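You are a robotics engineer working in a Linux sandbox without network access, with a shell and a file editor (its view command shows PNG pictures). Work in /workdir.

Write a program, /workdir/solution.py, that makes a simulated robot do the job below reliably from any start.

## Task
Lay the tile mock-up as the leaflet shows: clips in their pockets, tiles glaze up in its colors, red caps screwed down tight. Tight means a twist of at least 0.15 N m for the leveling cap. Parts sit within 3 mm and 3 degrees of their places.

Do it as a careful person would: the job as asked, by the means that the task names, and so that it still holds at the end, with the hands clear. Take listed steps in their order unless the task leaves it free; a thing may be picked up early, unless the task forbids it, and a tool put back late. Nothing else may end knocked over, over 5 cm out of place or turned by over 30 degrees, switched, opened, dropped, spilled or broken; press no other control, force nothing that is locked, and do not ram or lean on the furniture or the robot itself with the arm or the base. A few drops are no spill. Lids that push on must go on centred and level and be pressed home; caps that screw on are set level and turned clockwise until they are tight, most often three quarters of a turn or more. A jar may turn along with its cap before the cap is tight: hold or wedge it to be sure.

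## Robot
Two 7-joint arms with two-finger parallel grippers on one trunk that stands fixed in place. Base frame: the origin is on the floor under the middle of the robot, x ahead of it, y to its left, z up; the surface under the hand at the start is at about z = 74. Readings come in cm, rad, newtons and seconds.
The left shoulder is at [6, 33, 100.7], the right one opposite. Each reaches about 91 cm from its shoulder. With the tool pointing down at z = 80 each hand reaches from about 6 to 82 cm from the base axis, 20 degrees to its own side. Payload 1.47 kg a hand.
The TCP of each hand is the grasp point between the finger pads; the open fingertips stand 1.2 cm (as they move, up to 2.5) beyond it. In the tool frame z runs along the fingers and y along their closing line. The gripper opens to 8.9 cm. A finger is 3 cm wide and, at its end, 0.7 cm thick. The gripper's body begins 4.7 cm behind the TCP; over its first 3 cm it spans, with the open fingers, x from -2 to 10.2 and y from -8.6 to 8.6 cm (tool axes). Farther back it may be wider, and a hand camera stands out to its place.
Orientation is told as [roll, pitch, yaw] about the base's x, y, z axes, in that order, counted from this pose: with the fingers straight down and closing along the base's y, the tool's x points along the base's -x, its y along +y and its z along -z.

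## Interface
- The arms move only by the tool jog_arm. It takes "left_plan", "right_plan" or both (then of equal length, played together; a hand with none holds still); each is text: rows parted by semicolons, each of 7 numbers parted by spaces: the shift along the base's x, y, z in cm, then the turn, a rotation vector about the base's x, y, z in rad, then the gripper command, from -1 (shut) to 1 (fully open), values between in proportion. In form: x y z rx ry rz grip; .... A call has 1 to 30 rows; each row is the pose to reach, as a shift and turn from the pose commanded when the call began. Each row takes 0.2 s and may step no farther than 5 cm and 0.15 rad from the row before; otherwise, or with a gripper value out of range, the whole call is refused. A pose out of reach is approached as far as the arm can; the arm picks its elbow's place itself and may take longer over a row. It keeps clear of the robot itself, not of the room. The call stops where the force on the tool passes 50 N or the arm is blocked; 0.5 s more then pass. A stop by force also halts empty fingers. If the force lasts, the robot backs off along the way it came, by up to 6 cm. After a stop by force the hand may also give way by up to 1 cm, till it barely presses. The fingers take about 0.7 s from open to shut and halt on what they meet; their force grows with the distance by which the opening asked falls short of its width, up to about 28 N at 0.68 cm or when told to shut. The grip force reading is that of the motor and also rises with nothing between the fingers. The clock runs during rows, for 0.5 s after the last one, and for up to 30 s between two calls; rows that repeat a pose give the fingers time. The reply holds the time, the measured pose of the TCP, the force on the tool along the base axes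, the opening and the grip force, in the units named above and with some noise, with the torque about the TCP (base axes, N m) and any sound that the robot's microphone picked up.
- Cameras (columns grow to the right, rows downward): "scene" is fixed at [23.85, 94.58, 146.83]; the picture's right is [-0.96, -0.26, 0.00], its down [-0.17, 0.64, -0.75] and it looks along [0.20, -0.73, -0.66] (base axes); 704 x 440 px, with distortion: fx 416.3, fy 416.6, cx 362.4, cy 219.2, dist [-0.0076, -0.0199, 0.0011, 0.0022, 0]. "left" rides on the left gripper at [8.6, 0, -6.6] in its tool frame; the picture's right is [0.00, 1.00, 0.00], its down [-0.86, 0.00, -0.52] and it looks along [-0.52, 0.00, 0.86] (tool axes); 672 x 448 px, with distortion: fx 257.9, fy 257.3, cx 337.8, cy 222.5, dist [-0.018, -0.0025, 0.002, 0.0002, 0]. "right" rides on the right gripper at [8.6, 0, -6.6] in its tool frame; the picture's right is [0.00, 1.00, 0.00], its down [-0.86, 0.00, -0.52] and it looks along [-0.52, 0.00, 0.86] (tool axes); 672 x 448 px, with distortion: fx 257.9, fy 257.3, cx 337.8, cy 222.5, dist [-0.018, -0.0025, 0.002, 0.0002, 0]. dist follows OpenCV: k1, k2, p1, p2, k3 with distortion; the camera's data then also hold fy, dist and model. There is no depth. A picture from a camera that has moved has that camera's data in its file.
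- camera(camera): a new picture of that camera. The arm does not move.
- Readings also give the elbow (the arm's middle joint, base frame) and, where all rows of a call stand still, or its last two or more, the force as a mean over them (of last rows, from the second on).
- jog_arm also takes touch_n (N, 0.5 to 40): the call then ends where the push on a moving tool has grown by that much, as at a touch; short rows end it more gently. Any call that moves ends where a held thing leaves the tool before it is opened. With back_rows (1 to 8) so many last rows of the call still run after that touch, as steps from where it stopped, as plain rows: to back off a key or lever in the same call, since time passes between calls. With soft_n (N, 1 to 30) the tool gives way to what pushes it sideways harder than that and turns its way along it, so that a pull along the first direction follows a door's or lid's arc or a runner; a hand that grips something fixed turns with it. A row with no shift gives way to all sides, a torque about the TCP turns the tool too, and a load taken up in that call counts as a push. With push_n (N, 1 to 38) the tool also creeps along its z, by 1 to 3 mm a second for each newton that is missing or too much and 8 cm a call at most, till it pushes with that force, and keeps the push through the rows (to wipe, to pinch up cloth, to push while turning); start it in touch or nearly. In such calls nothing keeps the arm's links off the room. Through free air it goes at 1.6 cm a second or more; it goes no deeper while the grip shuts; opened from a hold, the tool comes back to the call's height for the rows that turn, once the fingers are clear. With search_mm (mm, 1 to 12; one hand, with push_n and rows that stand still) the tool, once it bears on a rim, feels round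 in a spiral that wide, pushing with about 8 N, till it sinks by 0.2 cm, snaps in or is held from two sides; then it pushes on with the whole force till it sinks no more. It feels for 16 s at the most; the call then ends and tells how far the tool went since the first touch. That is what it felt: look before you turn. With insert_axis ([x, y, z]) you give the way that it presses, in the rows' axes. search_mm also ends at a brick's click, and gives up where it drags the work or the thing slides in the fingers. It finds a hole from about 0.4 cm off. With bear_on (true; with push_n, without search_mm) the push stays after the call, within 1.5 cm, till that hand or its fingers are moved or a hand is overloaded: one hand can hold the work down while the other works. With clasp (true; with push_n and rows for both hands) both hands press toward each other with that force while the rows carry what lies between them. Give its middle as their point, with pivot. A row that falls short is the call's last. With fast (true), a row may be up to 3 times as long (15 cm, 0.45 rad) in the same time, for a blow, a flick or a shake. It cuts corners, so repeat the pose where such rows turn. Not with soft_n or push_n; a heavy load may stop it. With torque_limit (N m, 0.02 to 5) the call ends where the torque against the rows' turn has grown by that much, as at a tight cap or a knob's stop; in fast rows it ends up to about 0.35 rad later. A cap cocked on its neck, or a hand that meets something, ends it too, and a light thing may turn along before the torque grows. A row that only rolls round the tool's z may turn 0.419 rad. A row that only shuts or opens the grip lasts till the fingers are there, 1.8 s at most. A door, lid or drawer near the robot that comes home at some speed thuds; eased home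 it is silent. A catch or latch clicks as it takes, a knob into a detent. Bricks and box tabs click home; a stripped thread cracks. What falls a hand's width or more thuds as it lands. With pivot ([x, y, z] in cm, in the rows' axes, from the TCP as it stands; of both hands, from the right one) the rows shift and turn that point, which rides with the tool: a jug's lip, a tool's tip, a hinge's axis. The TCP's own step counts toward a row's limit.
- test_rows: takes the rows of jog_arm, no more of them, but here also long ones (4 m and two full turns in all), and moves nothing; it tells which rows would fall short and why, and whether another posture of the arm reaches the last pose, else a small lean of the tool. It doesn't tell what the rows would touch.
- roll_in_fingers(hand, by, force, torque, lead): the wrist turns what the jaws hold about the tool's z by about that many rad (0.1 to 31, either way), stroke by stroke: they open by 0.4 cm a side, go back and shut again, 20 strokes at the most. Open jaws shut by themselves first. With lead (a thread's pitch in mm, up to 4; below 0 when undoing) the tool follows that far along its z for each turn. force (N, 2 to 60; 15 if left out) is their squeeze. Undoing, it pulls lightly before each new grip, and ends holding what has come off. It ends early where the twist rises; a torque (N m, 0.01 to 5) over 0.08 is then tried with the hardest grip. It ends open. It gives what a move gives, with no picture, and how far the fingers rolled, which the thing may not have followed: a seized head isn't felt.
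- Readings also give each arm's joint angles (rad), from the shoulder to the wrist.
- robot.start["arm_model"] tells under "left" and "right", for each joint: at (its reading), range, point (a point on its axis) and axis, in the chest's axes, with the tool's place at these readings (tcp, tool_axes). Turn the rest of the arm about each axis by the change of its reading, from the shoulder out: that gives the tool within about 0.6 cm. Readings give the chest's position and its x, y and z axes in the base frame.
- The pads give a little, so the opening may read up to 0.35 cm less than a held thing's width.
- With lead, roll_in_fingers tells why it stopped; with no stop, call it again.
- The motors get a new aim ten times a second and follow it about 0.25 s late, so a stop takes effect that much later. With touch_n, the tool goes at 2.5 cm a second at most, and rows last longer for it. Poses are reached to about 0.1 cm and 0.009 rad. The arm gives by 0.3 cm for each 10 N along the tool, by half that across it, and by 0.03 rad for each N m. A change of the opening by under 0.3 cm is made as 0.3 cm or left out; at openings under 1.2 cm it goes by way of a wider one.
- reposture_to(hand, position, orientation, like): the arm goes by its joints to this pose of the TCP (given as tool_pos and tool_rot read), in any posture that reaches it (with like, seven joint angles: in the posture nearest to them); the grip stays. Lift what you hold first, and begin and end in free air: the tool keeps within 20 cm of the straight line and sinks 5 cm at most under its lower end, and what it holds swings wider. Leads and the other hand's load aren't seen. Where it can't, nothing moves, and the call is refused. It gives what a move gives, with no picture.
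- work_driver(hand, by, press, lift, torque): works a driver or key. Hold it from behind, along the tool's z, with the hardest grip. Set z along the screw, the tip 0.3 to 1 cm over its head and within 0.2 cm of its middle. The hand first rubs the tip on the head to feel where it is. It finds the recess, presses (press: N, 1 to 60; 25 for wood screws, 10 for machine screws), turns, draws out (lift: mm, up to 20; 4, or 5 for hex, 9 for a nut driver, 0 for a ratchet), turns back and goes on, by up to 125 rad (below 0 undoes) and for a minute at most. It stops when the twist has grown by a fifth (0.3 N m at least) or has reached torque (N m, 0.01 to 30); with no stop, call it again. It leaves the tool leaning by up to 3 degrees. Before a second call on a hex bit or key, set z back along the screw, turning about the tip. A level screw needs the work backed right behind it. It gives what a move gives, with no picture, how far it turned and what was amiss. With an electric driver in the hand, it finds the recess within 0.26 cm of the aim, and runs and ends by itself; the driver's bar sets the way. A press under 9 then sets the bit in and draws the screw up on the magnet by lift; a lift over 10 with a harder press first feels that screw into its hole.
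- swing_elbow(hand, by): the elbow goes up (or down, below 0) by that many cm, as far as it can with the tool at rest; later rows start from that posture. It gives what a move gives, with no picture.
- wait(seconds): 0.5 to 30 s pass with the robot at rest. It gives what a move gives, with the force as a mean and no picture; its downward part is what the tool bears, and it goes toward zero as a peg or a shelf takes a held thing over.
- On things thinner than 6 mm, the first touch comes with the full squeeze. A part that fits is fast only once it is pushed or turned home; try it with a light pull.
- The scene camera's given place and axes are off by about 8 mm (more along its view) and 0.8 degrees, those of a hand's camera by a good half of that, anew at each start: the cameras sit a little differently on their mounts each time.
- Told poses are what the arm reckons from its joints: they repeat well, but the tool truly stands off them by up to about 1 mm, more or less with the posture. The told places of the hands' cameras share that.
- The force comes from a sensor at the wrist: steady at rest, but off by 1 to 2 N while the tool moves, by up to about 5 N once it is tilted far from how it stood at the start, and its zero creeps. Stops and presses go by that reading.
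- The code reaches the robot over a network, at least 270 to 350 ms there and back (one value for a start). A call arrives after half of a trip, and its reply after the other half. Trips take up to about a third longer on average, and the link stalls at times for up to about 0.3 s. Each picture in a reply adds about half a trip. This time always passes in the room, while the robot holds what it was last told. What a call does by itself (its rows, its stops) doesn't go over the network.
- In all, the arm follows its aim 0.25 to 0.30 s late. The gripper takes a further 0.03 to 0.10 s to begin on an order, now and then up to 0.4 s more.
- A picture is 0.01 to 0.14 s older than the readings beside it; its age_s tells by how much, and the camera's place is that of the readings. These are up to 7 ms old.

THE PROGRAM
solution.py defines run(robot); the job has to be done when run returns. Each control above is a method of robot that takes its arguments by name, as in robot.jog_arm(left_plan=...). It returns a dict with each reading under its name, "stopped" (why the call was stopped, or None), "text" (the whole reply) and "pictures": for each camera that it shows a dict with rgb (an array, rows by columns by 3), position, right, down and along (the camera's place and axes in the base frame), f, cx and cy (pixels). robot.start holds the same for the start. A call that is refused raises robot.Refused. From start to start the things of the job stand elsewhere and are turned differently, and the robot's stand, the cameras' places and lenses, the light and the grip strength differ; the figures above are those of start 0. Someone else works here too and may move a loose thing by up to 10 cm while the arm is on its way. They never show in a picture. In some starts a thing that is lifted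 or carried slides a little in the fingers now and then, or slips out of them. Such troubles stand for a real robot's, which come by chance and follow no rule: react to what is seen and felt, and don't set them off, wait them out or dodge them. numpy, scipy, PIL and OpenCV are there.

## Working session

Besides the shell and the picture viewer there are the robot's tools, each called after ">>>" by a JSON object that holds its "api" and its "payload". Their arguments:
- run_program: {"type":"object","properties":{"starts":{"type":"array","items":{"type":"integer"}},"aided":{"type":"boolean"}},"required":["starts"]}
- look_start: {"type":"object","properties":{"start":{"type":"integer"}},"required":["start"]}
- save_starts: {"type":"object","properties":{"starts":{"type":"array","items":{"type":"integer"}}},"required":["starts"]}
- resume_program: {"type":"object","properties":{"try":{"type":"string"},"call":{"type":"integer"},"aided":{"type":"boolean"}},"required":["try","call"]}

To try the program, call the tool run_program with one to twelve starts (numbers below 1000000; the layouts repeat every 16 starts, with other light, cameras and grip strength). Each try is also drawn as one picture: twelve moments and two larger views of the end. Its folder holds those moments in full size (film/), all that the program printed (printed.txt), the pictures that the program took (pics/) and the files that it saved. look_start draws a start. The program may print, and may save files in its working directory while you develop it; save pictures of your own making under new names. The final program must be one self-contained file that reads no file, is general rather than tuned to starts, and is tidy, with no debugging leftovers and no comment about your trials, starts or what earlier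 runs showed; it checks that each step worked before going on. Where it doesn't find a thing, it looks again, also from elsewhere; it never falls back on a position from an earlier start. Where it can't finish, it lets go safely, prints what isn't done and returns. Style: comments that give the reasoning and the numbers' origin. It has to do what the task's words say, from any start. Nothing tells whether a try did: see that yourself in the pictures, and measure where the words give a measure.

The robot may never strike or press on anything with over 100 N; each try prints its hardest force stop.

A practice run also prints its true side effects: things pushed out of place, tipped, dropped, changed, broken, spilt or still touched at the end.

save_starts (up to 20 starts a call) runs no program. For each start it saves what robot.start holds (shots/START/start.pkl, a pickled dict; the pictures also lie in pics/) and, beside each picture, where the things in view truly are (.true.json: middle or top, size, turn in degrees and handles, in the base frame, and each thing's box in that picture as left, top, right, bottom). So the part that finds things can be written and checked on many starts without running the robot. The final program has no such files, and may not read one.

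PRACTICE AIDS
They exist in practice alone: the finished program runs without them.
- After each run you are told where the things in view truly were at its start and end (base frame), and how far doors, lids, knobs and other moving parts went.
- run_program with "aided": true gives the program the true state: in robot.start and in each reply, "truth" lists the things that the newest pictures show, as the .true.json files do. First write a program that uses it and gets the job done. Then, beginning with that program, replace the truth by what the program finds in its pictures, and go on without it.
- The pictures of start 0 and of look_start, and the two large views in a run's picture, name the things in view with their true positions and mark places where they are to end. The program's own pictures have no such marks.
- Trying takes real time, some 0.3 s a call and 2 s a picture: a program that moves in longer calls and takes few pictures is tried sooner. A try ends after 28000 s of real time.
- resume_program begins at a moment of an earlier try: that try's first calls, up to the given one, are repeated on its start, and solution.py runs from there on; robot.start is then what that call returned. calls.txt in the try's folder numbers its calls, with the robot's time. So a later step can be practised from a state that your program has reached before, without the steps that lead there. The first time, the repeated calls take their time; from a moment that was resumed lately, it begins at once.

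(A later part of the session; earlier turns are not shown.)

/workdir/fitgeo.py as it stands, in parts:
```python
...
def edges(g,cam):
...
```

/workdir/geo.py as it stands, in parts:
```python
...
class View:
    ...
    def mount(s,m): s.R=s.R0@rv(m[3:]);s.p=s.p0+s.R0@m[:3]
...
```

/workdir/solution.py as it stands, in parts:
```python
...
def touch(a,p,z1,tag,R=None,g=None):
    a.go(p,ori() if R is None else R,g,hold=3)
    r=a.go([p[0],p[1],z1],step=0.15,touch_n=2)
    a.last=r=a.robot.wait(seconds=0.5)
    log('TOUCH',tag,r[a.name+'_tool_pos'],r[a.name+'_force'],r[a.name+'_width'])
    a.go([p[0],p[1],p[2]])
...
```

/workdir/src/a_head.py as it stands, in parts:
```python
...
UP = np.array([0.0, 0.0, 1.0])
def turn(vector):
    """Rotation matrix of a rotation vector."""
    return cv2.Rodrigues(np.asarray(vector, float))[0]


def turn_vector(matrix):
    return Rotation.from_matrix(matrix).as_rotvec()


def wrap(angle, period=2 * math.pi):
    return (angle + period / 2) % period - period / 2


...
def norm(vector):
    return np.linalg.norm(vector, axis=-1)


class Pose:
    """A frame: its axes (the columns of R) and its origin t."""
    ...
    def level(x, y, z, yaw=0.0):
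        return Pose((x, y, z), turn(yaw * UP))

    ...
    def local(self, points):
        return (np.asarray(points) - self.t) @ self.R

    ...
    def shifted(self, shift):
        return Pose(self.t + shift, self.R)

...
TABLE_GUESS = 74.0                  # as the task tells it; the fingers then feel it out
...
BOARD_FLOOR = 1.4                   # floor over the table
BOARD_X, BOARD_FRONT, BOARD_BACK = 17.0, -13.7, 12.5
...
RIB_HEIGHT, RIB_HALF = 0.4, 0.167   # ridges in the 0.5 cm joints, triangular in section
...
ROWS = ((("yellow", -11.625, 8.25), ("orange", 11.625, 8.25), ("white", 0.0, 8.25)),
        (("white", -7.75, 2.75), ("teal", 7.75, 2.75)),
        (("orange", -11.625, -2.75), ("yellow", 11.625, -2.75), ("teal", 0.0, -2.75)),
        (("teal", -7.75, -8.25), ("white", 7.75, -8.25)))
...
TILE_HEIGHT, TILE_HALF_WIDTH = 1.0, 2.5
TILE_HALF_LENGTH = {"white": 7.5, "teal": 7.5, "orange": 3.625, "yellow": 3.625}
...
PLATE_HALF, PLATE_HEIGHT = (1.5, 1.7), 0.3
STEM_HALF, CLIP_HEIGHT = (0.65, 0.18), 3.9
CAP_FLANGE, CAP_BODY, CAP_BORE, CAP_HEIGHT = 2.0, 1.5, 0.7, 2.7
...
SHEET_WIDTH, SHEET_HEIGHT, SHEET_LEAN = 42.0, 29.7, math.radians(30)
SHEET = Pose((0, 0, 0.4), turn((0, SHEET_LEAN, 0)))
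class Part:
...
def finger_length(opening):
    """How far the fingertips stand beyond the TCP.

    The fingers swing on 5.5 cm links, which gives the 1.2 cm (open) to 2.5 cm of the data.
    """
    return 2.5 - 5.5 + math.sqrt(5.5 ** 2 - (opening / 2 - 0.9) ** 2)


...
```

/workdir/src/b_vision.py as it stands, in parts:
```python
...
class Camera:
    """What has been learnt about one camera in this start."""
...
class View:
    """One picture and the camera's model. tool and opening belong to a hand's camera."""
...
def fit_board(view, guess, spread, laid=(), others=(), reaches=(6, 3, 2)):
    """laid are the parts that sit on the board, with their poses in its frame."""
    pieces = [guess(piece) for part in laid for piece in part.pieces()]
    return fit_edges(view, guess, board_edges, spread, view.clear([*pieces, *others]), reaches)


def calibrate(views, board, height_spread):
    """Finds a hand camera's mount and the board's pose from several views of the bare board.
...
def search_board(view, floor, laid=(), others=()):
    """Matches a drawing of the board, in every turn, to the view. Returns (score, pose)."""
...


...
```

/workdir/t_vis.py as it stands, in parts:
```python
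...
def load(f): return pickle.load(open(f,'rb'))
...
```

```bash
        near, far = (cv2.GaussianBlur(log, (0, 0), s) / (cv2.GaussianBlur(seen, (0, 0), s) + 1e-3)
                     for s in (1, 4))
        return np.clip(near - far, -0.3, 0.3) * seen

    def cells(points):
        return np.asarray(points)[:, :2] * 4 / step + 2 * size - 0.5

    # Drawn four times as fine, in the things' rough grey levels.
    drawing = np.full((4 * size, 4 * size), 150, np.float32)
    inside = np.zeros_like(drawing)
    fill_hull(inside, cells(list(product((-BOARD_X, BOARD_X), (BOARD_FRONT, BOARD_BACK)))))
    fill_hull(drawing, cells(list(product((-LABEL_X, LABEL_X), (LABEL_FRONT, LABEL_BACK)))), 185)
    for ends in RIBS:
        fill_hull(drawing, cells(np.vstack([box(0.2, 0.2, 0, 0) + (*end, 0) for end in ends])), 50)
    for pocket in POCKETS:
        fill_hull(drawing, cells(box(*POCKET_HALF, 0, 0) + (*pocket, 0)), 45)
    greys = {"clip": 190, "white": 210, "teal": 90, "orange": 120, "yellow": 140, "cap": 70}
    for part in laid:
        fill_hull(drawing, cells(part.pieces()[0]), greys[part.kind])
    drawing, inside = (cv2.resize(image, (size, size), interpolation=cv2.INTER_AREA)
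                       for image in (drawing, inside))
    pattern = lines(drawing, inside)
    picture = lines(plan.rgb.mean(2), plan.seen)
    best = (0.0, None)
    for degrees in range(0, 360, 3):
        matrix = cv2.getRotationMatrix2D((size // 2, size // 2), -degrees, 1)
        kernel, area = (cv2.warpAffine(image, matrix, (size, size)) for image in (pattern, inside))
        # A normalised correlation that counts unseen parts of the board against a match.
        energy = np.maximum(correlate(picture ** 2, area), 0.1 * (kernel ** 2).sum())
        score = correlate(picture, kernel) / np.sqrt(energy * (kernel ** 2).sum())
        cell = np.unravel_index(score.argmax(), score.shape)
        if score[cell] > best[0]:
            best = (float(score[cell]), Pose.level(*plan.points[cell], math.radians(degrees)))
    return best


def leaflet_pattern():
    """Points on the sheet, in the leaflet's frame, and how light the print is there."""
    print_ = np.ones((298, 421), np.float32)        # mm, from the sheet's lower left corner
    step = np.array([(46, 246), (119, 231), (103, 186), (31, 201)])
    for index in range(7):
        fill_hull(print_, step + (134 * (index % 3), -87.5 * (index // 3)), 0.65 if index else 0.4)
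    fill_hull(print_, np.array([(173, 87), (265, 69), (246, 12), (153, 31)]), 0.4)
    print_[10:80, 299:388] = 0.4                    # the view from above
    print_[274:292, 14:203] = 0.6                   # the title
    across, up = (a.ravel() for a in np.meshgrid(np.arange(6, 420, 17), np.arange(5, 297, 17)))
    points = SHEET(np.c_[np.zeros(len(up)), SHEET_WIDTH / 2 - across / 10, up / 10])
    return points, cv2.GaussianBlur(print_, (0, 0), 4)[up, across]


def search_leaflet(views, table, near=None):
    """Matches the leaflet's print to the views. Returns (score, pose).

    Without a pose to look near, it is sought all over the table, facing the robot.
    """
    points, shades = leaflet_pattern()
    images = [(view, cv2.GaussianBlur(np.log(view.channel("white") + 10), (0, 0), 1.5),
               view.clear()) for view in views]

    def scores(places):
        cos, sin = np.cos(places[:, 2:]), np.sin(places[:, 2:])
        x, y, z = points.T
        world = np.dstack([places[:, :1] + cos * x - sin * y, places[:, 1:2] + sin * x + cos * y,
                           table + z + 0 * cos])
        total = np.zeros(len(places))
        for view, image, clear in images:
            pixels = view.project(world)
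            seen = sample(clear, pixels) > 0.99
            count = seen.sum(1, keepdims=True) + 1e-6
            a, b = ((v - (v * seen).sum(1, keepdims=True) / count) * seen
                    for v in (sample(image, pixels), shades))
            match = (a * b).sum(1) / np.sqrt((a * a).sum(1) * (b * b).sum(1) + 1e-6)
            total += match * np.sqrt(count[:, 0] / len(points))
        return total / len(images)

    if near is None:
        grid = product(np.arange(50, 100, 1.5), np.arange(-30, 45, 1.5), np.arange(-0.5, 0.6, 0.1))
        places = np.array(list(grid))
        places = places[np.argsort(np.concatenate(
            [scores(chunk) for chunk in np.array_split(places, 20)]))[-8:]]
    else:
        places = np.array([[*near.t[:2], near.yaw]])
    moves = np.array(list(product((-1, 0, 1), repeat=3))) * (1, 1, 0.06)
    for size in (1, 0.6, 0.4, 0.25, 0.15, 0.1):
        trials = places[:, None] + size * moves
        score = scores(trials.reshape(-1, 3)).reshape(len(places), -1)
        places = trials[np.arange(len(places)), score.argmax(1)]
    x, y, yaw = places[score.max(1).argmax()]
    return float(score.max()), Pose.level(x, y, table, yaw)


def leaflet_pieces(pose):
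    """The sheet in strips (the lens bends its long edges), with the stand behind it."""
    strips = []
    for y, z in product(np.arange(-3, 3) * SHEET_WIDTH / 6, np.arange(4) * SHEET_HEIGHT / 4):
        front = SHEET(box(0.3, SHEET_WIDTH / 12 + 0.3, z - 0.4, z + SHEET_HEIGHT / 4 + 0.3)
                      + (0, y + SHEET_WIDTH / 12, 0))
        strips.append(pose(np.r_[front, front * (1, 1, 0) + (3, 0, 0)]))
    return strips


def wood_tint(view, board):
    """The table's tint, from a band round the board, where most of what shows is table."""
    plan = Plan(view, board.t[:2] - (14, 40), board.t[:2] + (14, 40), board.t[2] - BOARD_FLOOR, 0.5)
    beside = (np.abs(board.local(plan.points)[..., :2]) > (BOARD_X + 2, 15)).any(2)
    return np.median(tint(plan.rgb[beside & (plan.seen > 0)]), 0)


def colour_maps(plan, board):
    """For each kind of part, how much each cell of the plan has its colour, from 0 to 1.

    The tints are taken against the table's, which cancels the camera's and the light's
    cast. Each ramp lies in the gap between two of the things' tints.
    """
    red, blue = np.moveaxis(tint(plan.rgb) - plan.view.camera.wood, -1, 0)
    light = np.log(plan.rgb[..., 1] + 4)
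    seen = plan.seen > 0
    wood = seen & (abs(blue - red) < 0.1) & (abs(red) < 0.1)
    level = np.median(light[wood]) if wood.sum() > 50 else 5.0
    lit = ramp(plan.rgb.max(2), 25, 45)     # tints of near black are only grain
    white = ramp(blue - red, 0.07, 0.17) * ramp(red, -0.45, -0.3) * ramp(light - level, -0.6, -0.3)
    # The board has the same tint as a white part; there only the lightness tells.
    local = board.local(plan.points)
    on_board = (abs(local[..., 0]) < BOARD_X + 1) & (abs(local[..., 1] + 0.6) < 14.1)
    if (on_board & seen).sum() > 50:
        grey = on_board & seen & (white > 0.5)
        floor = np.percentile(light[grey], 40) if grey.any() else level
        white[on_board] *= ramp(light[on_board] - floor, 0.1, 0.22)
    maps = {"teal": ramp(red, -0.25, -0.42),
            "yellow": ramp(blue + red, -0.2, -0.4) * ramp(red, 0.3, 0.2),
            "orange": ramp(red, 0.17, 0.28) * ramp(red, 0.78, 0.62),
            "cap": ramp(red, 0.55, 0.72), "white": white, "clip": white}
    return {kind: np.float32(value * lit * plan.seen) for kind, value in maps.items()}


def match_part(plan, colour, kind, place):
    """The best match of a part's outline near a place: its colour within, none just outside."""
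    extent = {"clip": 3.0, "cap": 5.0}.get(kind) or TILE_HALF_LENGTH[kind] + 1.5
    half = round(extent / plan.step) + 3
    margin = round(0.7 * extent / plan.step)
    column, row = np.round((place[:2] - plan.low) / plan.step).astype(int)
    place = np.r_[plan.low + plan.step * np.array([column, row]), place[2]]
    size = 2 * (half + margin) + 1
    colour, seen = (np.pad(image, half + margin)[row:row + size, column:column + size]
                    for image in (colour, plan.seen))
    best = (0.0, None)
    for yaw in np.radians([0] if kind == "cap" else np.arange(0, 180, 9 if kind == "clip" else 4)):
        masks = []
        for piece in Part(kind, Pose.level(*place, yaw)).pieces():
            masks.append(np.zeros((2 * half + 1, 2 * half + 1), np.uint8))
            if kind in TILE_HALF_LENGTH:
                piece = piece[1::2]                 # the glazed face
            fill_hull(masks[-1], plan.cells(piece) - (column - half, row - half))
        whole = np.max(masks, 0)
        inside = masks[0] * (1 - masks[1]) if kind == "clip" else whole
        outside = grown(whole, 4) - grown(whole, 1)
        sums = [cv2.matchTemplate(image, np.float32(mask), cv2.TM_CCORR)
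                for mask in (inside, outside) for image in (colour, seen)]
        # At least 70 % of the part and of its surroundings must be in view to count in full.
        score = (sums[0] / np.maximum(sums[1], 0.7 * inside.sum())
                 - sums[2] / np.maximum(sums[3], 1)) * ramp(sums[3] / outside.sum(), 0, 0.5)
        j, i = np.unravel_index(score.argmax(), score.shape)
        if score[j, i] > best[0]:
            shift = plan.step * np.array([i - margin, j - margin, 0])
            best = (float(score[j, i]), Pose.level(*(place + shift), yaw))
    return best


def search_parts(view, board, hidden, farthest=70):
    """The loose parts that a view shows lying on the table. hidden: pieces to leave out.

    Returns them and the plan that was searched.
    """
    table = board.t[2] - BOARD_FLOOR
    eye = view.pose.t
    # Flatter than about 25 degrees, a look tells little.
    radius = min(farthest, 2.1 * (eye[2] - table))
    low, high = np.maximum(WORKSPACE[0], eye[:2] - radius), np.minimum(WORKSPACE[1], eye[:2] + radius)
    plan = Plan(view, low, high, table + 0.5, 0.2, hidden)
    found = []
    for kind, colour in colour_maps(plan, board).items():
        least, most = {"clip": (3, 45), "cap": (6, 120)}.get(kind) or (
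            3.5 * TILE_HALF_LENGTH[kind], 50 * TILE_HALF_LENGTH[kind])
        width = 9 if kind == "white" else 3         # clips and streaks are too thin for tiles
        blobs = cv2.morphologyEx(np.uint8(colour > 0.5), cv2.MORPH_OPEN, np.ones((width, width)))
        _, _, stats, centres = cv2.connectedComponentsWithStats(blobs)
        for area, centre in zip(stats[1:, 4] * plan.step ** 2, centres[1:]):
            if not least < area < most:
                continue
            score, pose = match_part(plan, colour, kind, np.r_[low + centre * plan.step, table])
            if score < 0.4:
                continue
            fit = fit_part(view, Part(kind, pose), others=hidden, reaches=(4, 2, 2))
            distance = norm(fit.pose.t - eye)
            if fit.share > 0.55 and norm(fit.pose.t - pose.t) < 1 and distance < farthest:
                found.append(Part(kind, fit.pose, score * fit.share, distance))
    # Two parts can't lie in one place: glare on a glaze, for one, also looks white.
    found.sort(key=lambda part: -part.score - 0.3 * (part.kind != "clip"))
    kept = []
    for part in found:
        if not any(overlap(part, other) for other in kept):
            kept.append(part)
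    return kept, plan


def overlap(a, b):
    """Whether two parts' footprints share more than a sliver."""
    outlines = [cv2.convexHull(np.float32(part.pieces()[0][:, :2])) for part in (a, b)]
    return cv2.intersectConvexConvex(*outlines)[0] > 2.0


E
cat > t_vis.py <<'E'
import pickle,json,time,sys
exec(open('src/a_head.py').read()+open('src/b_vision.py').read())
def load(f): return pickle.load(open(f,'rb'))
def toolpose(p,o): return Pose(p,Rotation.from_euler('xyz',o).as_matrix()@np.diag([-1.,1,-1]))
def startviews(i):
    s=load(f'shots/{i}/start.pkl')
    return {c:View(s['pictures'][c],Camera(),*((toolpose(s[c+'_tool_pos'],s[c+'_tool_rot']),s[c+'_width']) if c!='scene' else ())) for c in('left','right','scene')},json.load(open(f'shots/{i}/pics/000_scene.true.json'))['things']
if __name__=='__main__':
  for i in range(32):
    V,T=startviews(i);b=T[0];tb=Pose.level(*b['centre'][:2],75.4,math.radians(b['yaw']));tb=tb*Pose((0,.6,0));o=''
    t=time.time()
    for c,v in V.items():
        sc,p=search_board(v,75.4);f=fit_board(v,p,(1,1,1,.02,.02,.03),reaches=(8,4,3,2));o+=' %s %.2f d%.1f a%4.0f sh%.2f n%3d|'%(c[0],sc,norm(p.t-tb.t),math.degrees(wrap(p.yaw-tb.yaw)),f.share,f.count)
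    t1=time.time()
    if i<20:
        for vs in (['left'],['scene']):
            sc,p=search_leaflet([V[c] for c in vs],74);o+=' L %.2f %.1f %.1f %3.0f'%(sc,*p.t[:2],math.degrees(p.yaw))
    print(i,o,'%.0f %.0f'%(t1-t,time.time()-t1),flush=True)
E
python3 t_vis.py
```

```text
0  l 0.83 d0.5 a  -1 sh1.00 n522| r 0.88 d0.3 a  -1 sh1.00 n452| s 0.73 d2.4 a  -1 sh0.96 n442| L 0.55 68.7 8.3 -12 L 0.84 70.2 5.1  -9 3 1
1  l 0.88 d0.6 a   0 sh1.00 n481| r 0.86 d0.6 a   0 sh0.98 n428| s 0.46 d0.6 a   0 sh0.58 n282| L 0.66 80.8 22.8  -3 L 0.85 78.8 23.2  -1 3 2
2  l 0.82 d0.3 a  -1 sh0.92 n431| r 0.82 d0.6 a   2 sh0.97 n446| s 0.36 d47.9 a-178 sh0.15 n 76| L 0.59 76.8 13.0   3 L 0.86 75.2 11.9   4 3 2
3  l 0.89 d0.6 a   0 sh0.98 n511| r 0.85 d0.4 a   0 sh1.00 n454| s 0.69 d3.0 a   0 sh0.93 n428| L 0.65 71.0 19.6  -4 L 0.80 69.4 21.7  -2 3 2
4  l 0.88 d0.2 a   1 sh0.98 n472| r 0.88 d0.5 a   1 sh0.99 n430| s 0.36 d33.7 a   7 sh0.13 n 63| L 0.62 71.1 12.7   1 L 0.81 71.8 11.8   0 3 2
5  l 0.89 d0.2 a   0 sh0.99 n475| r 0.69 d0.4 a   0 sh0.99 n232| s 0.79 d1.1 a   0 sh0.94 n436| L 0.55 80.3 4.6  -4 L 0.87 81.7 4.4  -4 2 2
6  l 0.86 d0.6 a   1 sh0.96 n450| r 0.33 d74.0 a  88 sh0.13 n 47| s 0.78 d4.1 a  -2 sh1.00 n462| L 0.71 79.4 17.4  -3 L 0.82 80.5 21.1  -4 3 2
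7  l 0.89 d0.4 a   0 sh1.00 n454| r 0.88 d0.2 a   0 sh1.00 n491| s 0.84 d1.8 a   0 sh0.98 n480| L 0.57 71.8 3.9   3 L 0.72 73.6 1.6   4 2 2
8  l 0.88 d0.4 a   0 sh1.00 n521| r 0.41 d0.4 a   0 sh0.94 n 77| s 0.71 d1.8 a   0 sh0.98 n451| L 0.46 70.7 -4.0   0 L 0.85 69.9 -6.8  -2 3 1
9  l 0.88 d1.0 a  -1 sh1.00 n448| r 0.78 d1.4 a  -1 sh0.93 n420| s 0.66 d3.0 a  -1 sh0.80 n390| L 0.47 82.2 -5.8   4 L 0.87 83.6 -2.9   2 3 1
10  l 0.87 d0.6 a   0 sh0.99 n459| r 0.88 d0.7 a   0 sh0.99 n426| s 0.64 d1.8 a   0 sh0.64 n312| L 0.60 79.5 17.5   2 L 0.86 81.7 19.5   1 3 1
11  l 0.85 d0.5 a   1 sh0.99 n517| r 0.86 d0.5 a   1 sh0.97 n446| s 0.76 d1.8 a   1 sh1.00 n460| L 0.70 74.7 23.2  -5 L 0.83 76.2 21.4  -8 3 2
12  l 0.83 d0.3 a  -1 sh0.97 n424| r 0.80 d0.5 a  -1 sh0.98 n363| s 0.80 d1.3 a   2 sh0.99 n459| L 0.55 75.1 -0.5   0 L 0.80 76.2 -0.2   1 3 2
13  l 0.90 d0.3 a   0 sh0.99 n452| r 0.72 d0.8 a   0 sh0.99 n275| s 0.66 d1.8 a   0 sh0.62 n285| L 0.56 86.1 7.1   5 L 0.88 83.8 6.7   3 3 2
14  l 0.88 d0.8 a   1 sh0.94 n429| r 0.72 d1.4 a   1 sh0.98 n303| s 0.65 d1.8 a  -2 sh0.78 n360| L 0.56 78.6 3.9  -1 L 0.87 81.2 2.6  -3 3 2
15  l 0.89 d0.6 a   0 sh0.98 n451| r 0.86 d0.4 a   0 sh0.99 n454| s 0.49 d2.2 a   0 sh0.61 n280| L 0.59 68.3 19.7 -10 L 0.75 69.1 17.9 -10 3 2
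16  l 0.85 d0.7 a  -1 sh0.98 n376| r 0.83 d0.7 a  -1 sh0.99 n453| s 0.82 d4.2 a   2 sh0.99 n459| L 0.53 68.5 7.0  -8 L 0.58 63.5 8.4  -7 3 2
17  l 0.92 d0.6 a   0 sh0.99 n478| r 0.55 d1.5 a   0 sh0.97 n172| s 0.76 d1.7 a   0 sh1.00 n460| L 0.61 78.9 23.4  -0 L 0.85 81.9 22.4  -3 3 2
18  l 0.86 d0.3 a  -1 sh0.97 n467| r 0.71 d1.5 a   2 sh0.99 n443| s 0.52 d1.4 a  -1 sh0.64 n311| L 0.63 76.2 12.3   3 L 0.85 77.9 12.9   5 3 2
19  l 0.92 d0.4 a   0 sh0.99 n517| r 0.79 d0.7 a   0 sh0.99 n480| s 0.36 d63.3 a   0 sh0.13 n 61| L 0.54 71.3 19.2  -4 L 0.72 71.9 16.5  -3 3 2
20  l 0.89 d0.7 a   1 sh1.00 n479| r 0.85 d0.7 a   1 sh1.00 n444| s 0.36 d36.9 a   7 sh0.12 n 60| 3 0
21  l 0.92 d0.4 a   0 sh1.00 n485| r 0.87 d0.4 a   0 sh1.00 n423| s 0.76 d2.0 a   0 sh0.97 n447| 3 0
22  l 0.86 d0.3 a  -2 sh0.99 n471| r 0.84 d0.9 a   1 sh1.00 n410| s 0.72 d1.0 a  -2 sh0.94 n434| 3 0
23  l 0.92 d0.6 a   0 sh0.98 n445| r 0.85 d0.7 a   0 sh0.99 n374| s 0.87 d0.4 a   0 sh0.99 n481| 3 0
24  l 0.90 d0.2 a   0 sh1.00 n495| r 0.81 d0.7 a   0 sh0.99 n432| s 0.77 d0.6 a   0 sh1.00 n462| 3 0
25  l 0.81 d0.3 a  -1 sh1.00 n432| r 0.75 d0.3 a  -1 sh0.98 n359| s 0.62 d3.0 a  -1 sh0.70 n325| 3 0
26  l 0.90 d0.5 a   0 sh1.00 n481| r 0.87 d0.6 a   0 sh1.00 n435| s 0.58 d1.5 a   0 sh0.62 n302| 3 0
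27  l 0.87 d0.4 a   1 sh1.00 n420| r 0.76 d0.6 a   1 sh0.99 n332| s 0.69 d2.2 a   1 sh0.82 n400| 3 0
28  l 0.81 d0.5 a   2 sh0.89 n414| r 0.81 d0.6 a  -1 sh0.99 n373| s 0.75 d1.7 a   2 sh1.00 n460| 3 0
29  l 0.88 d0.3 a   0 sh1.00 n474| r 0.80 d0.3 a   0 sh0.92 n373| s 0.37 d0.6 a   0 sh0.56 n259| 3 0
30  l 0.84 d0.3 a   1 sh0.93 n401| r 0.79 d0.8 a   1 sh0.99 n311| s 0.76 d2.1 a   1 sh1.00 n462| 3 0
31  l 0.87 d0.2 a   0 sh1.00 n457| r 0.87 d0.7 a   0 sh0.99 n444| s 0.64 d2.2 a   0 sh0.81 n394| 3 0
```

```bash
cd /workdir; cat > src/c_motion.py <<'E'
# --------------------------------------------------------------------------------------
# Moving the arms
# --------------------------------------------------------------------------------------

DOWN = np.diag([-1.0, 1.0, -1.0])   # the tool's axes at roll = pitch = yaw = 0
FULL_OPENING = 8.9
# From the arm's model: the last joint lies 24.7 cm behind the TCP and 7.6 cm off the
# wrist's centre, which the stretched arm holds 64.9 cm from the shoulder.
HAND_LENGTH, WRIST_OFFSET, ARM_SPAN = 24.7, 7.6, 63.3
MOST_TWIST = 2.45                   # the last joint ends at 3.05; the rest is the elbow's play
CARRY = 6.0                         # clears a cap on the board, which stands 5.1 cm high


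class Setback(Exception):
    """A step didn't work; the caller looks again and tries anew."""


def tool_pose(position, yaw, lean=0.0):
    """The tool pointing down, then leant about its closing line so that its camera rises."""
    return Pose(position, turn(yaw * UP) @ turn((0, lean, 0)) @ DOWN)


def lean_of(tool):
    return math.asin(np.clip(tool.R[2, 0], -1, 1))


class Obstacle:
    """A box on a pose, or with a radius an upright cylinder."""

    def __init__(self, pose, half_x, half_y, height, radius=0.0):
        self.pose, self.radius = pose * Pose((0, 0, height / 2)), radius
        self.half = np.array([half_x, half_y, height / 2])

    def distance(self, points):
        outside = np.maximum(np.abs(self.pose.local(points)) - self.half, 0)
        return np.hypot(np.maximum(norm(outside[..., :2]) - self.radius, 0), outside[..., 2])


def part_obstacles(part):
    if part.kind == "clip":
        return [Obstacle(part.pose, *PLATE_HALF, PLATE_HEIGHT),
                Obstacle(part.pose, *STEM_HALF, CLIP_HEIGHT)]
    if part.kind == "cap":
        return [Obstacle(part.pose, 0, 0, 0.5, CAP_FLANGE),
                Obstacle(part.pose, 0, 0, CAP_HEIGHT, CAP_BODY)]
    return [Obstacle(part.pose, TILE_HALF_LENGTH[part.kind], TILE_HALF_WIDTH, TILE_HEIGHT)]


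def leaflet_obstacle(pose):
    """A block behind the sheet, thick enough to take in the stand."""
    return Obstacle(pose * SHEET * Pose((9, 0, -1)), 9, SHEET_WIDTH / 2, SHEET_HEIGHT + 1)


def clearance(spheres, obstacles):
    """The least gap between spheres (rows of x, y, z, radius) and obstacles."""
    return min((float((obstacle.distance(spheres[..., :3]) - spheres[..., 3]).min())
                for obstacle in obstacles), default=math.inf)


def finger_spheres(tool, opening):
    tip = finger_length(opening)
    spheres = np.array([(x * (1.5 - radius), side * (opening / 2 + radius), tip - back, radius)
                        for back, radius in ((0.35, 0.35), (1.2, 0.45), (2.2, 0.55), (3.3, 0.7))
                        for x in (-1, -0.5, 0, 0.5, 1) for side in (-1, 1)])
    return np.c_[tool(spheres[:, :3]), spheres[:, 3]]


class Arm:
    def __init__(self, robot, side):
        self.robot, self.side = robot, side
        self.sign = 1 if side == "left" else -1
        chest = Pose(robot.start["chest position"], np.array(robot.start["chest axes"], float).T)
        self.shoulder = chest(robot.start["arm_model"][side]["point"][1])
        self.camera = Camera()
        self.read(robot.start)
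        self.aim = self.pose            # the commanded pose, from which rows are counted
        self.asked_opening = self.opening

    def read(self, reply):
        self.reply = reply
        angles = Rotation.from_euler("xyz", reply[self.side + "_tool_rot"])
        self.pose = Pose(reply[self.side + "_tool_pos"], angles.as_matrix() @ DOWN)
        self.opening = reply[self.side + "_width"]
        self.force = np.array(reply[self.side + "_force"])
        return reply

    def view(self, reply=None):
        reply = reply or self.robot.camera(camera=self.side)
        return View(reply["pictures"][self.side], self.camera, self.pose, self.opening)

    # ---- what the arm can do ----

    def bearing(self, position):
        return math.atan2(position[1] - self.shoulder[1], position[0] - self.shoulder[0])

    def twist(self, tool):
        """The tool's yaw from where its camera faces away from the shoulder.

        That is the middle of the last joint's range.
        """
        return wrap(tool.yaw - self.bearing(tool.t) - math.pi)

    def twisted(self, position, twist, lean=0.0):
        return tool_pose(position, self.bearing(position) + math.pi + twist, lean)

    def wrist(self, tool):
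        """The last joint and the wrist's centre, with the arm in one plane with the tool."""
        joint = tool((0, 0, -HAND_LENGTH))
        outward = (joint - self.shoulder) @ tool.R * (1, 1, 0)
        return joint, joint - WRIST_OFFSET * tool.R @ outward / norm(outward)

    def spare_reach(self, tool):
        """How many cm the arm has to spare at a pose; below 0 where it can't take it."""
        joint, centre = self.wrist(tool)
        x, y, _ = (joint - centre) @ tool.R
        span = norm(centre - self.shoulder)
        # Nearer than 17 cm the arm is folded up.
        if max(abs(math.atan2(y, x)), abs(self.twist(tool))) > MOST_TWIST or span < 17:
            return -math.inf
        return ARM_SPAN - span

    def spheres(self, tool, opening):
        """The hand above the fingers, its camera, the wrist and the forearm as spheres."""
        tip, half = finger_length(opening), opening / 2
        hand = np.array([(0, half + 1.4, tip - 5.6, 1.8), (0, -half - 1.4, tip - 5.6, 1.8),
                         (0, half + 1.5, -7.5, 2.7), (0, -half - 1.5, -7.5, 2.7),
                         (8.6, 0, -6.9, 2.5), (6, 0, -10.5, 2.5), (-4.5, 0, -13, 3.0),
                         (0, 0, -10, 5.2), (0, 0, -15, 5.2), (0, 0, -20, 5.2)])
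        joint, centre = self.wrist(tool)
        back = (self.shoulder - centre) / norm(self.shoulder - centre)
        arm = np.array([joint, centre, centre + 9 * back, centre + 18 * back])
        return np.r_[np.c_[tool(hand[:, :3]), hand[:, 3]], np.c_[arm, [6.5] * 4]]

    # ---- moves ----

    def play(self, poses, openings, **options):
        """Runs rows through the poses. Returns the reply."""
        rows = []
        for pose, opening in zip(poses, openings):
            grip = np.clip(2 * opening / FULL_OPENING - 1, -1, 1)
            row = (*(pose.t - self.aim.t), *turn_vector(pose.R @ self.aim.R.T), grip)
            rows.append(" ".join(f"{value:.4f}" for value in row))
        reply = self.read(self.robot.jog_arm(**{self.side + "_plan": ";".join(rows)}, **options))
        self.asked_opening = openings[-1]
        # Where a call ends early or falls short, the robot counts on from where it is.
        arrived = not reply["stopped"] and self.is_at(poses[-1]) and "push_n" not in options
        self.aim = poses[-1] if arrived else self.pose
        return reply

    def is_at(self, pose):
        """Within about twice what the joints' steps leave over."""
        return (norm(pose.t - self.pose.t) < 0.25
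                and norm(turn_vector(pose.R @ self.pose.R.T)) < 0.018)

    def line(self, goal, step):
        """Poses from the aim to the goal, each a row's length apart at the most."""
        shift, rotation = goal.t - self.aim.t, turn_vector(goal.R @ self.aim.R.T)
        count = max(1, math.ceil(norm(shift) / step), math.ceil(norm(rotation) / 0.14))
        return [Pose(self.aim.t + shift * k, turn(rotation * k) @ self.aim.R)
                for k in np.arange(1, count + 1) / count]

    def follow(self, poses, opening=None):
        """Moves through free air."""
        opening = self.asked_opening if opening is None else opening
        # 20 rows keep a call's turn under half a turn, where a rotation vector wraps.
        for first in range(0, len(poses), 20):
            rows = poses[first:first + 20]
            if norm(rows[0].t - self.aim.t) > 4.9 or norm(
                    turn_vector(rows[0].R @ self.aim.R.T)) > 0.148:
                rows = self.line(rows[0], 4)[:10] + rows[1:]
            if self.play(rows, [opening] * len(rows))["stopped"]:
                raise Setback(f"{self.side} arm stopped: {self.reply['stopped']}")
        if not self.is_at(poses[-1]):
            rows = self.line(poses[-1], 3)[:20]
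            self.play(rows, [opening] * len(rows))
            if not self.is_at(poses[-1]):
                raise Setback(f"{self.side} arm falls short of {poses[-1].t.round(1)}")

    def move(self, goal, opening=None, step=3.0):
        self.follow(self.line(goal, step), opening)

    def feel(self, goal, force=3.0, step=0.3):
        """Moves slowly toward the goal. Returns whether it was stopped by a touch."""
        rows = self.line(goal, max(step, norm(goal.t - self.aim.t) / 29))
        return bool(self.play(rows, [self.asked_opening] * len(rows), touch_n=force)["stopped"])

    def set_opening(self, opening):
        self.play([self.aim], [opening])

    def route(self, goal, obstacles, opening, load=None):
        """Rows to the goal that keep the hand, and what it holds, off the obstacles.

        The twist runs evenly, so the last joint stays in its range. Where the straight
        way is barred, the hand draws back toward the robot. load: spheres in the tool's frame.
        """
        joint = self.sign * self.reply[self.side + "_joint angles"][6]
        start = np.r_[self.aim.t, joint + wrap(self.twist(self.aim) - joint), lean_of(self.aim)]
        end = np.r_[goal.t, self.twist(goal), lean_of(goal)]

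        def gap(tool):
            spheres = [self.spheres(tool, opening), finger_spheres(tool, opening)]
            if load is not None:
                spheres.append(np.c_[tool(load[:, :3]), load[:, 3]])
            return clearance(np.vstack(spheres), obstacles)

        least = min(1.5, gap(self.aim) - 0.2, gap(goal) - 0.2)
        for back in (None, 0, 5, 10, 15, 20, 28):
            stops = [start, end]
            if back is not None:
                x = min(start[0], end[0]) - back
                stops[1:1] = [np.r_[x, start[1:]], np.r_[x, end[1:]]]
            poses = []
            for a, b in zip(stops, stops[1:]):
                swing = abs(b[3] - a[3] + self.bearing(b) - self.bearing(a))
                count = max(1, math.ceil(norm(b[:3] - a[:3]) / 4),
                            math.ceil(math.hypot(swing, b[4] - a[4]) / 0.14))
                while True:     # the bearing runs unevenly along a line near the shoulder
                    leg = [self.twisted(s[:3], *s[3:]) for s in np.linspace(a, b, count + 1)]
                    if all(norm(turn_vector(p.R @ q.R.T)) < 0.145 for p, q in zip(leg, leg[1:])):
                        break
                    count += 1
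                poses += leg[1:]
            if min(map(gap, poses)) > least:
                return poses[:-1] + [goal]
        raise Setback(f"no clear way for the {self.side} arm")


E
cat > src/d_setup.py <<'E'
# --------------------------------------------------------------------------------------
# Knowing where things are
# --------------------------------------------------------------------------------------

BOARD_SPREAD = (0.3, 0.3, 0.04, 0, 0, 0.01)     # the arm's own error is about 1 mm at the most


class Bench:
    """The two arms and what is known of the things on the table."""

    def __init__(self, robot):
        self.robot = robot
        self.arms = [Arm(robot, side) for side in ("left", "right")]
        self.scene = Camera()
        self.board = self.leaflet = None
        self.loose = []             # parts on the table
        self.laid = []              # parts in their places, with poses in the board's frame
        self.table_top = np.zeros((0, 2))       # points that are known to lie on the table

    @property
    def table(self):
        return TABLE_GUESS if self.board is None else self.board.t[2] - BOARD_FLOOR

    def laid_parts(self):
        return [Part(part.kind, self.board * part.pose) for part in self.laid]

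    def tall_obstacles(self):
        return [] if self.leaflet is None else [leaflet_obstacle(self.leaflet)]

    def board_obstacle(self):
        foot = self.board * Pose((0, (BOARD_FRONT + BOARD_BACK) / 2, -BOARD_FLOOR))
        return Obstacle(foot, BOARD_X, (BOARD_BACK - BOARD_FRONT) / 2, BOARD_FLOOR + RIB_HEIGHT)

    def low_obstacles(self, but=None):
        parts = [part for part in self.loose if part is not but] + self.laid_parts()
        return [obstacle for part in parts for obstacle in part_obstacles(part)]

    def hidden(self):
        """What a search for loose parts must not look at."""
        pieces = [piece for part in self.laid_parts() for piece in part.pieces()]
        return pieces + (leaflet_pieces(self.leaflet) if self.leaflet else [])

    # ---- going places ----

    def park(self, arm):
        """Beside its shoulder's line, high up, where the other hand never needs to be."""
        place = np.r_[arm.shoulder[:2] + (30, 9 * arm.sign), self.table + 24]
        if norm(arm.aim.t - place) > 1:
            self.rise(arm)
            goal = arm.twisted(place, np.clip(arm.twist(arm.aim), -1, 1))
            arm.follow(arm.route(goal, self.tall_obstacles(), arm.asked_opening))

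    def rise(self, arm):
        """Straight up, till the fingertips pass over everything but the leaflet."""
        lowest = finger_spheres(arm.aim, arm.opening)[:, 2].min() - 0.35
        if lowest < self.table + CARRY - 0.5:
            arm.move(arm.aim.shifted((self.table + CARRY - lowest) * UP))

    def travel(self, arm, goal, opening=None, load=None):
        for other in self.arms:
            if other is not arm:
                self.park(other)
        self.rise(arm)
        widest = arm.opening if opening is None else max(arm.opening, opening)
        arm.follow(arm.route(goal, self.tall_obstacles(), widest, load), opening)

    def can_hover(self, arm, tool, opening=FULL_OPENING, margin=1.0):
        return (arm.spare_reach(tool) > 0
                and clearance(arm.spheres(tool, opening), self.tall_obstacles()) > margin)

    def look_from(self, arm, position, twist, lean, opening=FULL_OPENING):
        """A view from there, or from nearer the shoulder if reach or the leaflet ask for it."""
        position = np.array(position, float)
        for _ in range(25):
            tool = arm.twisted(position, twist, lean)
            if self.can_hover(arm, tool, margin=3):
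                self.travel(arm, tool, opening)
                return arm.view()
            position[:2] += 0.04 * (arm.shoulder - position)[:2]
        raise Setback(f"the {arm.side} hand finds no place to look from")

    def lookouts(self):
        """Poses to search the table from, as (arm, position, twist, lean), the best first.

        A lean of 0.55 turns the camera straight down.
        """
        for radius, bearing, height, twist, lean in (
                (45, 0.0, 28, 0.0, 0.65), (33, 0.0, 22, 0.0, 0.2), (45, -0.2, 26, 2.2, 0.0),
                (64, 0.0, 20, 0.0, 0.55), (50, 0.35, 22, -0.8, 0.45), (52, -0.55, 22, 0.8, 0.45),
                (32, -0.8, 20, -1.2, 0.45), (66, -0.35, 18, -0.7, 0.55), (35, 0.5, 20, 1.0, 0.45)):
            for arm in self.arms:
                angle = arm.sign * bearing
                place = arm.shoulder[:2] + radius * np.array([math.cos(angle), math.sin(angle)])
                yield arm, np.r_[place, self.table + height], -arm.sign * twist, lean

    # ---- the board and the leaflet ----

    def spot_board(self, view):
        """Searches one view for the board, and takes its pose if the edges bear it out."""
        floor = self.table + BOARD_FLOOR
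        _, pose = search_board(view, floor, self.laid)
        if pose is None:
            return False
        spread = (1, 1, 0.04, 0, 0, 0.03) if view.camera.calibrated else (1, 1, 1, 0.02, 0.02, 0.03)
        fit = fit_board(view, pose, spread, self.laid, reaches=(8, 4, 3, 2))
        # A false match, or the board turned about, bears out 15 % to 70 % of the edges.
        if fit.share < 0.75 or fit.count < 60:
            return False
        self.board = Pose.level(*fit.pose.t[:2], floor, fit.pose.yaw)
        return True

    def find_board(self, views=()):
        if any(map(self.spot_board, views)):
            return
        if self.board is not None:
            for arm, twist in product(self.arms, (0.0, 1.5)):
                position = np.r_[self.board.t[:2], self.table + 24]
                if self.spot_board(self.look_from(arm, position, twist, 0.5)):
                    return
        if not any(self.spot_board(self.look_from(*lookout)) for lookout in self.lookouts()):
            raise Setback("the board isn't to be seen")

    def find_leaflet(self, views):
        """Takes the best match among the views; a true one scores 0.45 to 0.9."""
        score, pose = max((search_leaflet([view], self.table) for view in views),
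                          key=lambda found: found[0])
        if score > 0.4:
            self.leaflet = pose
        return score > 0.4

    def calibrate_hand(self, arm):
        """Looks at the board from all round and feels its floor, to learn the camera's mount."""
        views = []
        way = 1 if arm.twist(arm.aim) < 0 else -1
        for twist, lean, height, shift in ((-1.9, 0.1, 17, (-4, 4)), (-0.9, 0.4, 14, (-7, 9)),
                                           (0.3, 0.3, 17, (-1, 2)), (1.3, 0.35, 13, (-6, 3))):
            position = np.r_[self.board.t[:2] + np.multiply(shift, (1, arm.sign)),
                             self.table + height]
            views.append(self.look_from(arm, position, way * twist, lean))
        board = calibrate(views, self.board, 1.0)
        if board is None:
            self.find_board(views[::-1])
            return False
        self.board = board
        # The shut fingers are 3 by 1.4 cm and fit into any cell.
        spot = min((board((x, y, 0)) for row in ROWS for _, x, y in row if abs(x) < 10),
                   key=lambda point: norm(point - arm.shoulder))
        tool = min((tool_pose(spot + finger_length(0) * UP, board.yaw + k * math.pi)
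                    for k in (0, 1)), key=lambda pose: abs(arm.twist(pose)))
        self.travel(arm, tool.shifted(CARRY * UP), 0.0)
        if fit_board(arm.view(), board, BOARD_SPREAD).share < 0.6:
            self.find_board()
            return False
        arm.move(tool.shifted(0.8 * UP))
        if not arm.feel(tool.shifted(-0.6 * UP), 2.0, 0.1):
            raise Setback("the board's floor isn't where it was seen")
        floor = arm.pose.t[2] - finger_length(0)
        self.rise(arm)
        board = calibrate(views, Pose.level(*board.t[:2], floor, board.yaw), 0.02)
        if board is None:
            return False
        self.board = board
        arm.camera.wood = np.median([wood_tint(view, board) for view in views], 0)
        return True

    def set_up(self):
        start = self.robot.start
        views = [arm.view(start) for arm in self.arms] + [View(start["pictures"]["scene"], self.scene)]
        self.find_leaflet(views)
        self.find_board(views)
        for arm in self.arms:
            if not any(self.calibrate_hand(arm) for _ in range(4)):
                raise Setback(f"the {arm.side} camera can't be calibrated")


E
cat > src/dev.py <<'E'
import pickle as _pk, time as _time, traceback as _tb
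_LOG=open('log.txt','w')
def log(*a): print(*a,file=_LOG,flush=True)
def fp(p): return '(%.2f %.2f %.2f y%.1f t%.1f)'%(*p.t,math.degrees(p.yaw),math.degrees(min(p.tilt,math.pi-p.tilt)))
_STD=('stopped','text','clock','truth','pictures','chest position','chest axes','taken')
class Rec:
    def __init__(s,r): s.r=r;s.start=r.start;s.Refused=r.Refused;s.n=0;s.f=open('rec.pkl','wb');s.truth=r.start.get('truth');_pk.dump(('start',{},dict(r.start)),s.f)
    def __getattr__(s,name):
        def call(**kw):
            try: r=getattr(s.r,name)(**kw)
            except s.r.Refused as e: log('REFUSED',name,kw,e);raise
            s.n+=1;_pk.dump((name,kw,dict(r)),s.f);s.f.flush();s.truth=r.get('truth',s.truth)
            ex={k:v for k,v in r.items() if k not in _STD and not k.startswith(('left_','right_')) and 'joints allow' not in k and 'as much as was asked' not in str(v)}
            if name in('camera','test_rows'): log('  #%d'%s.n,name,kw.get('camera',''),ex or '');return r
            h='left' if 'left_plan' in kw or kw.get('hand')=='left' else 'right' if name!='wait' else getattr(s,'h','left');s.h=h
            log('  #%d %.0fs'%(s.n,r['clock']),name[:4],h[0],{k:v for k,v in kw.items() if 'plan' not in k and k!='hand'} or '',r[h+'_tool_pos'],r[h+'_tool_rot'],'F',r[h+'_force'],'M',r[h+'_moment'],'w',r[h+'_width'],'el',round(r[h+'_elbow'][2]),'q7',r[h+'_joint angles'][6],'STOP' if r['stopped'] else '',ex or '')
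            return r
        return call
E
cat > src/x_survey.py <<'E'
def run(robot):
    robot=Rec(robot);b=Bench(robot)
    try:
        b.set_up()
        log('board',fp(b.board),'leaf',fp(b.leaflet),[(a.camera.mount.round(3),a.camera.wood) for a in b.arms])
        V=[]
        for lo in sorted(list(b.lookouts())[:8],key=lambda l:l[0].sign):
            v=b.look_from(*lo);V.append((lo[0].side,robot.n))
        _pk.dump(dict(board=(b.board.t,b.board.R),leaf=(b.leaflet.t,b.leaflet.R),cams={a.side:(a.camera.mount,a.camera.wood) for a in b.arms},V=V),open('state.pkl','wb'))
    except Exception: log(_tb.format_exc());print('FAILED')
E
cat > build.sh <<'E'
#!/bin/bash
cd /workdir; cat src/a_head.py src/b_vision.py src/c_motion.py src/d_setup.py "$@" > solution.py; python3 -m py_compile solution.py
E
chmod +x build.sh; ./build.sh src/dev.py src/x_survey.py
```

```text
(no output)
```

>>> {"api": "run_program", "payload": {"starts": [1,6]}}

```text
start 1: the program ran to its end; ended at 94 s after 46 calls; force stops 0; side effects: none; picture: runs/008_start1/film.png
truly, at the start (base frame, cm): mock-up board middle [52.4, 15.0, 74.9], turned -90.0 degrees; half tile middle [60.6, -20.5, 74.5], turned -167.0 degrees; wall tile middle [76.7, 61.3, 74.5], turned 132.0 degrees; half tile middle [71.2, 22.1, 74.5], turned -100.0 degrees; wall tile middle [70.0, 35.3, 74.5], turned -93.0 degrees; wall tile middle [42.8, 49.5, 74.5], turned 37.0 degrees; half tile middle [72.3, 10.4, 74.5], turned 23.0 degrees; wall tile middle [45.7, 38.7, 74.5], turned 1.0 degrees; half tile middle [57.8, -10.8, 74.5], turned -80.0 degrees; wall tile middle [67.5, 48.4, 74.5], turned 4.0 degrees; wall tile middle [47.7, 65.5, 74.5], turned -139.0 degrees; leveling clip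 middle [37.3, -18.2, 75.9], turned 86.0 degrees; leveling clip middle [86.7, -19.1, 75.9], turned -77.0 degrees; leveling clip middle [50.2, -6.4, 75.9], turned -87.0 degrees; leveling clip middle [77.3, -18.9, 75.9], turned -122.0 degrees; leveling cap middle [52.8, -34.6, 75.3], turned 27.0 degrees
truly, at the end (base frame, cm): mock-up board middle [45.9, 14.6, 74.9], turned -90.0 degrees; half tile middle [60.6, -20.5, 74.5], turned -167.0 degrees; wall tile middle [76.7, 61.3, 74.5], turned 132.0 degrees; half tile middle [71.2, 22.1, 74.5], turned -100.0 degrees; wall tile middle [70.0, 35.3, 74.5], turned -93.0 degrees; wall tile middle [42.8, 49.5, 74.5], turned 37.0 degrees; half tile middle [72.3, 10.4, 74.5], turned 23.0 degrees; wall tile middle [45.7, 38.7, 74.5], turned 1.0 degrees; half tile middle [57.8, -10.8, 74.5], turned -80.0 degrees; wall tile middle [67.5, 48.4, 74.5], turned 4.0 degrees; wall tile middle [47.7, 65.5, 74.5], turned -139.0 degrees; leveling clip middle [37.3, -18.2, 75.9], turned 86.0 degrees; leveling clip middle [86.7, -19.1, 75.9], turned -77.0 degrees; leveling clip middle [50.2, -6.4, 75.9], turned -87.0 degrees; leveling clip middle [77.3, -18.9, 75.9], turned -122.0 degrees; leveling cap middle [52.8, -34.6, 75.3], turned 27.0 degrees

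start 6: the program ran to its end; ended at 89 s after 45 calls; force stops 0; side effects: none; picture: runs/008_start6/film.png
truly, at the start (base frame, cm): mock-up board middle [59.3, 14.7, 74.9], turned -88.0 degrees; half tile middle [47.7, -14.3, 74.5], turned 16.0 degrees; wall tile middle [62.9, 61.2, 74.5], turned -100.0 degrees; half tile middle [82.9, -18.0, 74.5], turned 97.0 degrees; wall tile middle [66.5, 41.4, 74.5], turned -1.0 degrees; wall tile middle [49.5, 47.4, 74.5], turned 12.0 degrees; half tile middle [61.9, -36.1, 74.5], turned 149.0 degrees; wall tile middle [49.6, 37.7, 74.5], turned -4.0 degrees; half tile middle [69.7, -13.4, 74.5], turned -152.0 degrees; wall tile middle [76.5, 55.8, 74.5], turned -133.0 degrees; wall tile middle [49.0, 58.9, 74.5], turned 21.0 degrees; leveling clip middle [58.0, -9.3, 75.9], turned 32.0 degrees; leveling clip middle [76.1, -21.9, 75.9], turned 144.0 degrees; leveling clip middle [49.8, -24.2, 75.9], turned 25.0 degrees; leveling clip middle [46.3, -7.3, 75.9], turned -177.0 degrees; leveling cap middle [42.3, -30.1, 75.3], turned -12.0 degrees
truly, at the end (base frame, cm): mock-up board middle [59.3, 14.7, 74.9], turned -88.0 degrees; half tile middle [47.7, -14.3, 74.5], turned 16.0 degrees; wall tile middle [62.9, 61.2, 74.5], turned -100.0 degrees; half tile middle [82.9, -18.0, 74.5], turned 97.0 degrees; wall tile middle [66.5, 41.4, 74.5], turned -1.0 degrees; wall tile middle [49.5, 47.4, 74.5], turned 12.0 degrees; half tile middle [61.9, -36.1, 74.5], turned 149.0 degrees; wall tile middle [49.6, 37.7, 74.5], turned -4.0 degrees; half tile middle [69.7, -13.4, 74.5], turned -152.0 degrees; wall tile middle [76.5, 55.8, 74.5], turned -133.0 degrees; wall tile middle [49.0, 58.9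, 74.5], turned 21.0 degrees; leveling clip middle [58.0, -9.3, 75.9], turned 32.0 degrees; leveling clip middle [76.1, -21.9, 75.9], turned 144.0 degrees; leveling clip middle [49.8, -24.2, 75.9], turned 25.0 degrees; leveling clip middle [46.3, -7.3, 75.9], turned -177.0 degrees; leveling cap middle [42.3, -30.1, 75.3], turned -12.0 degrees
```

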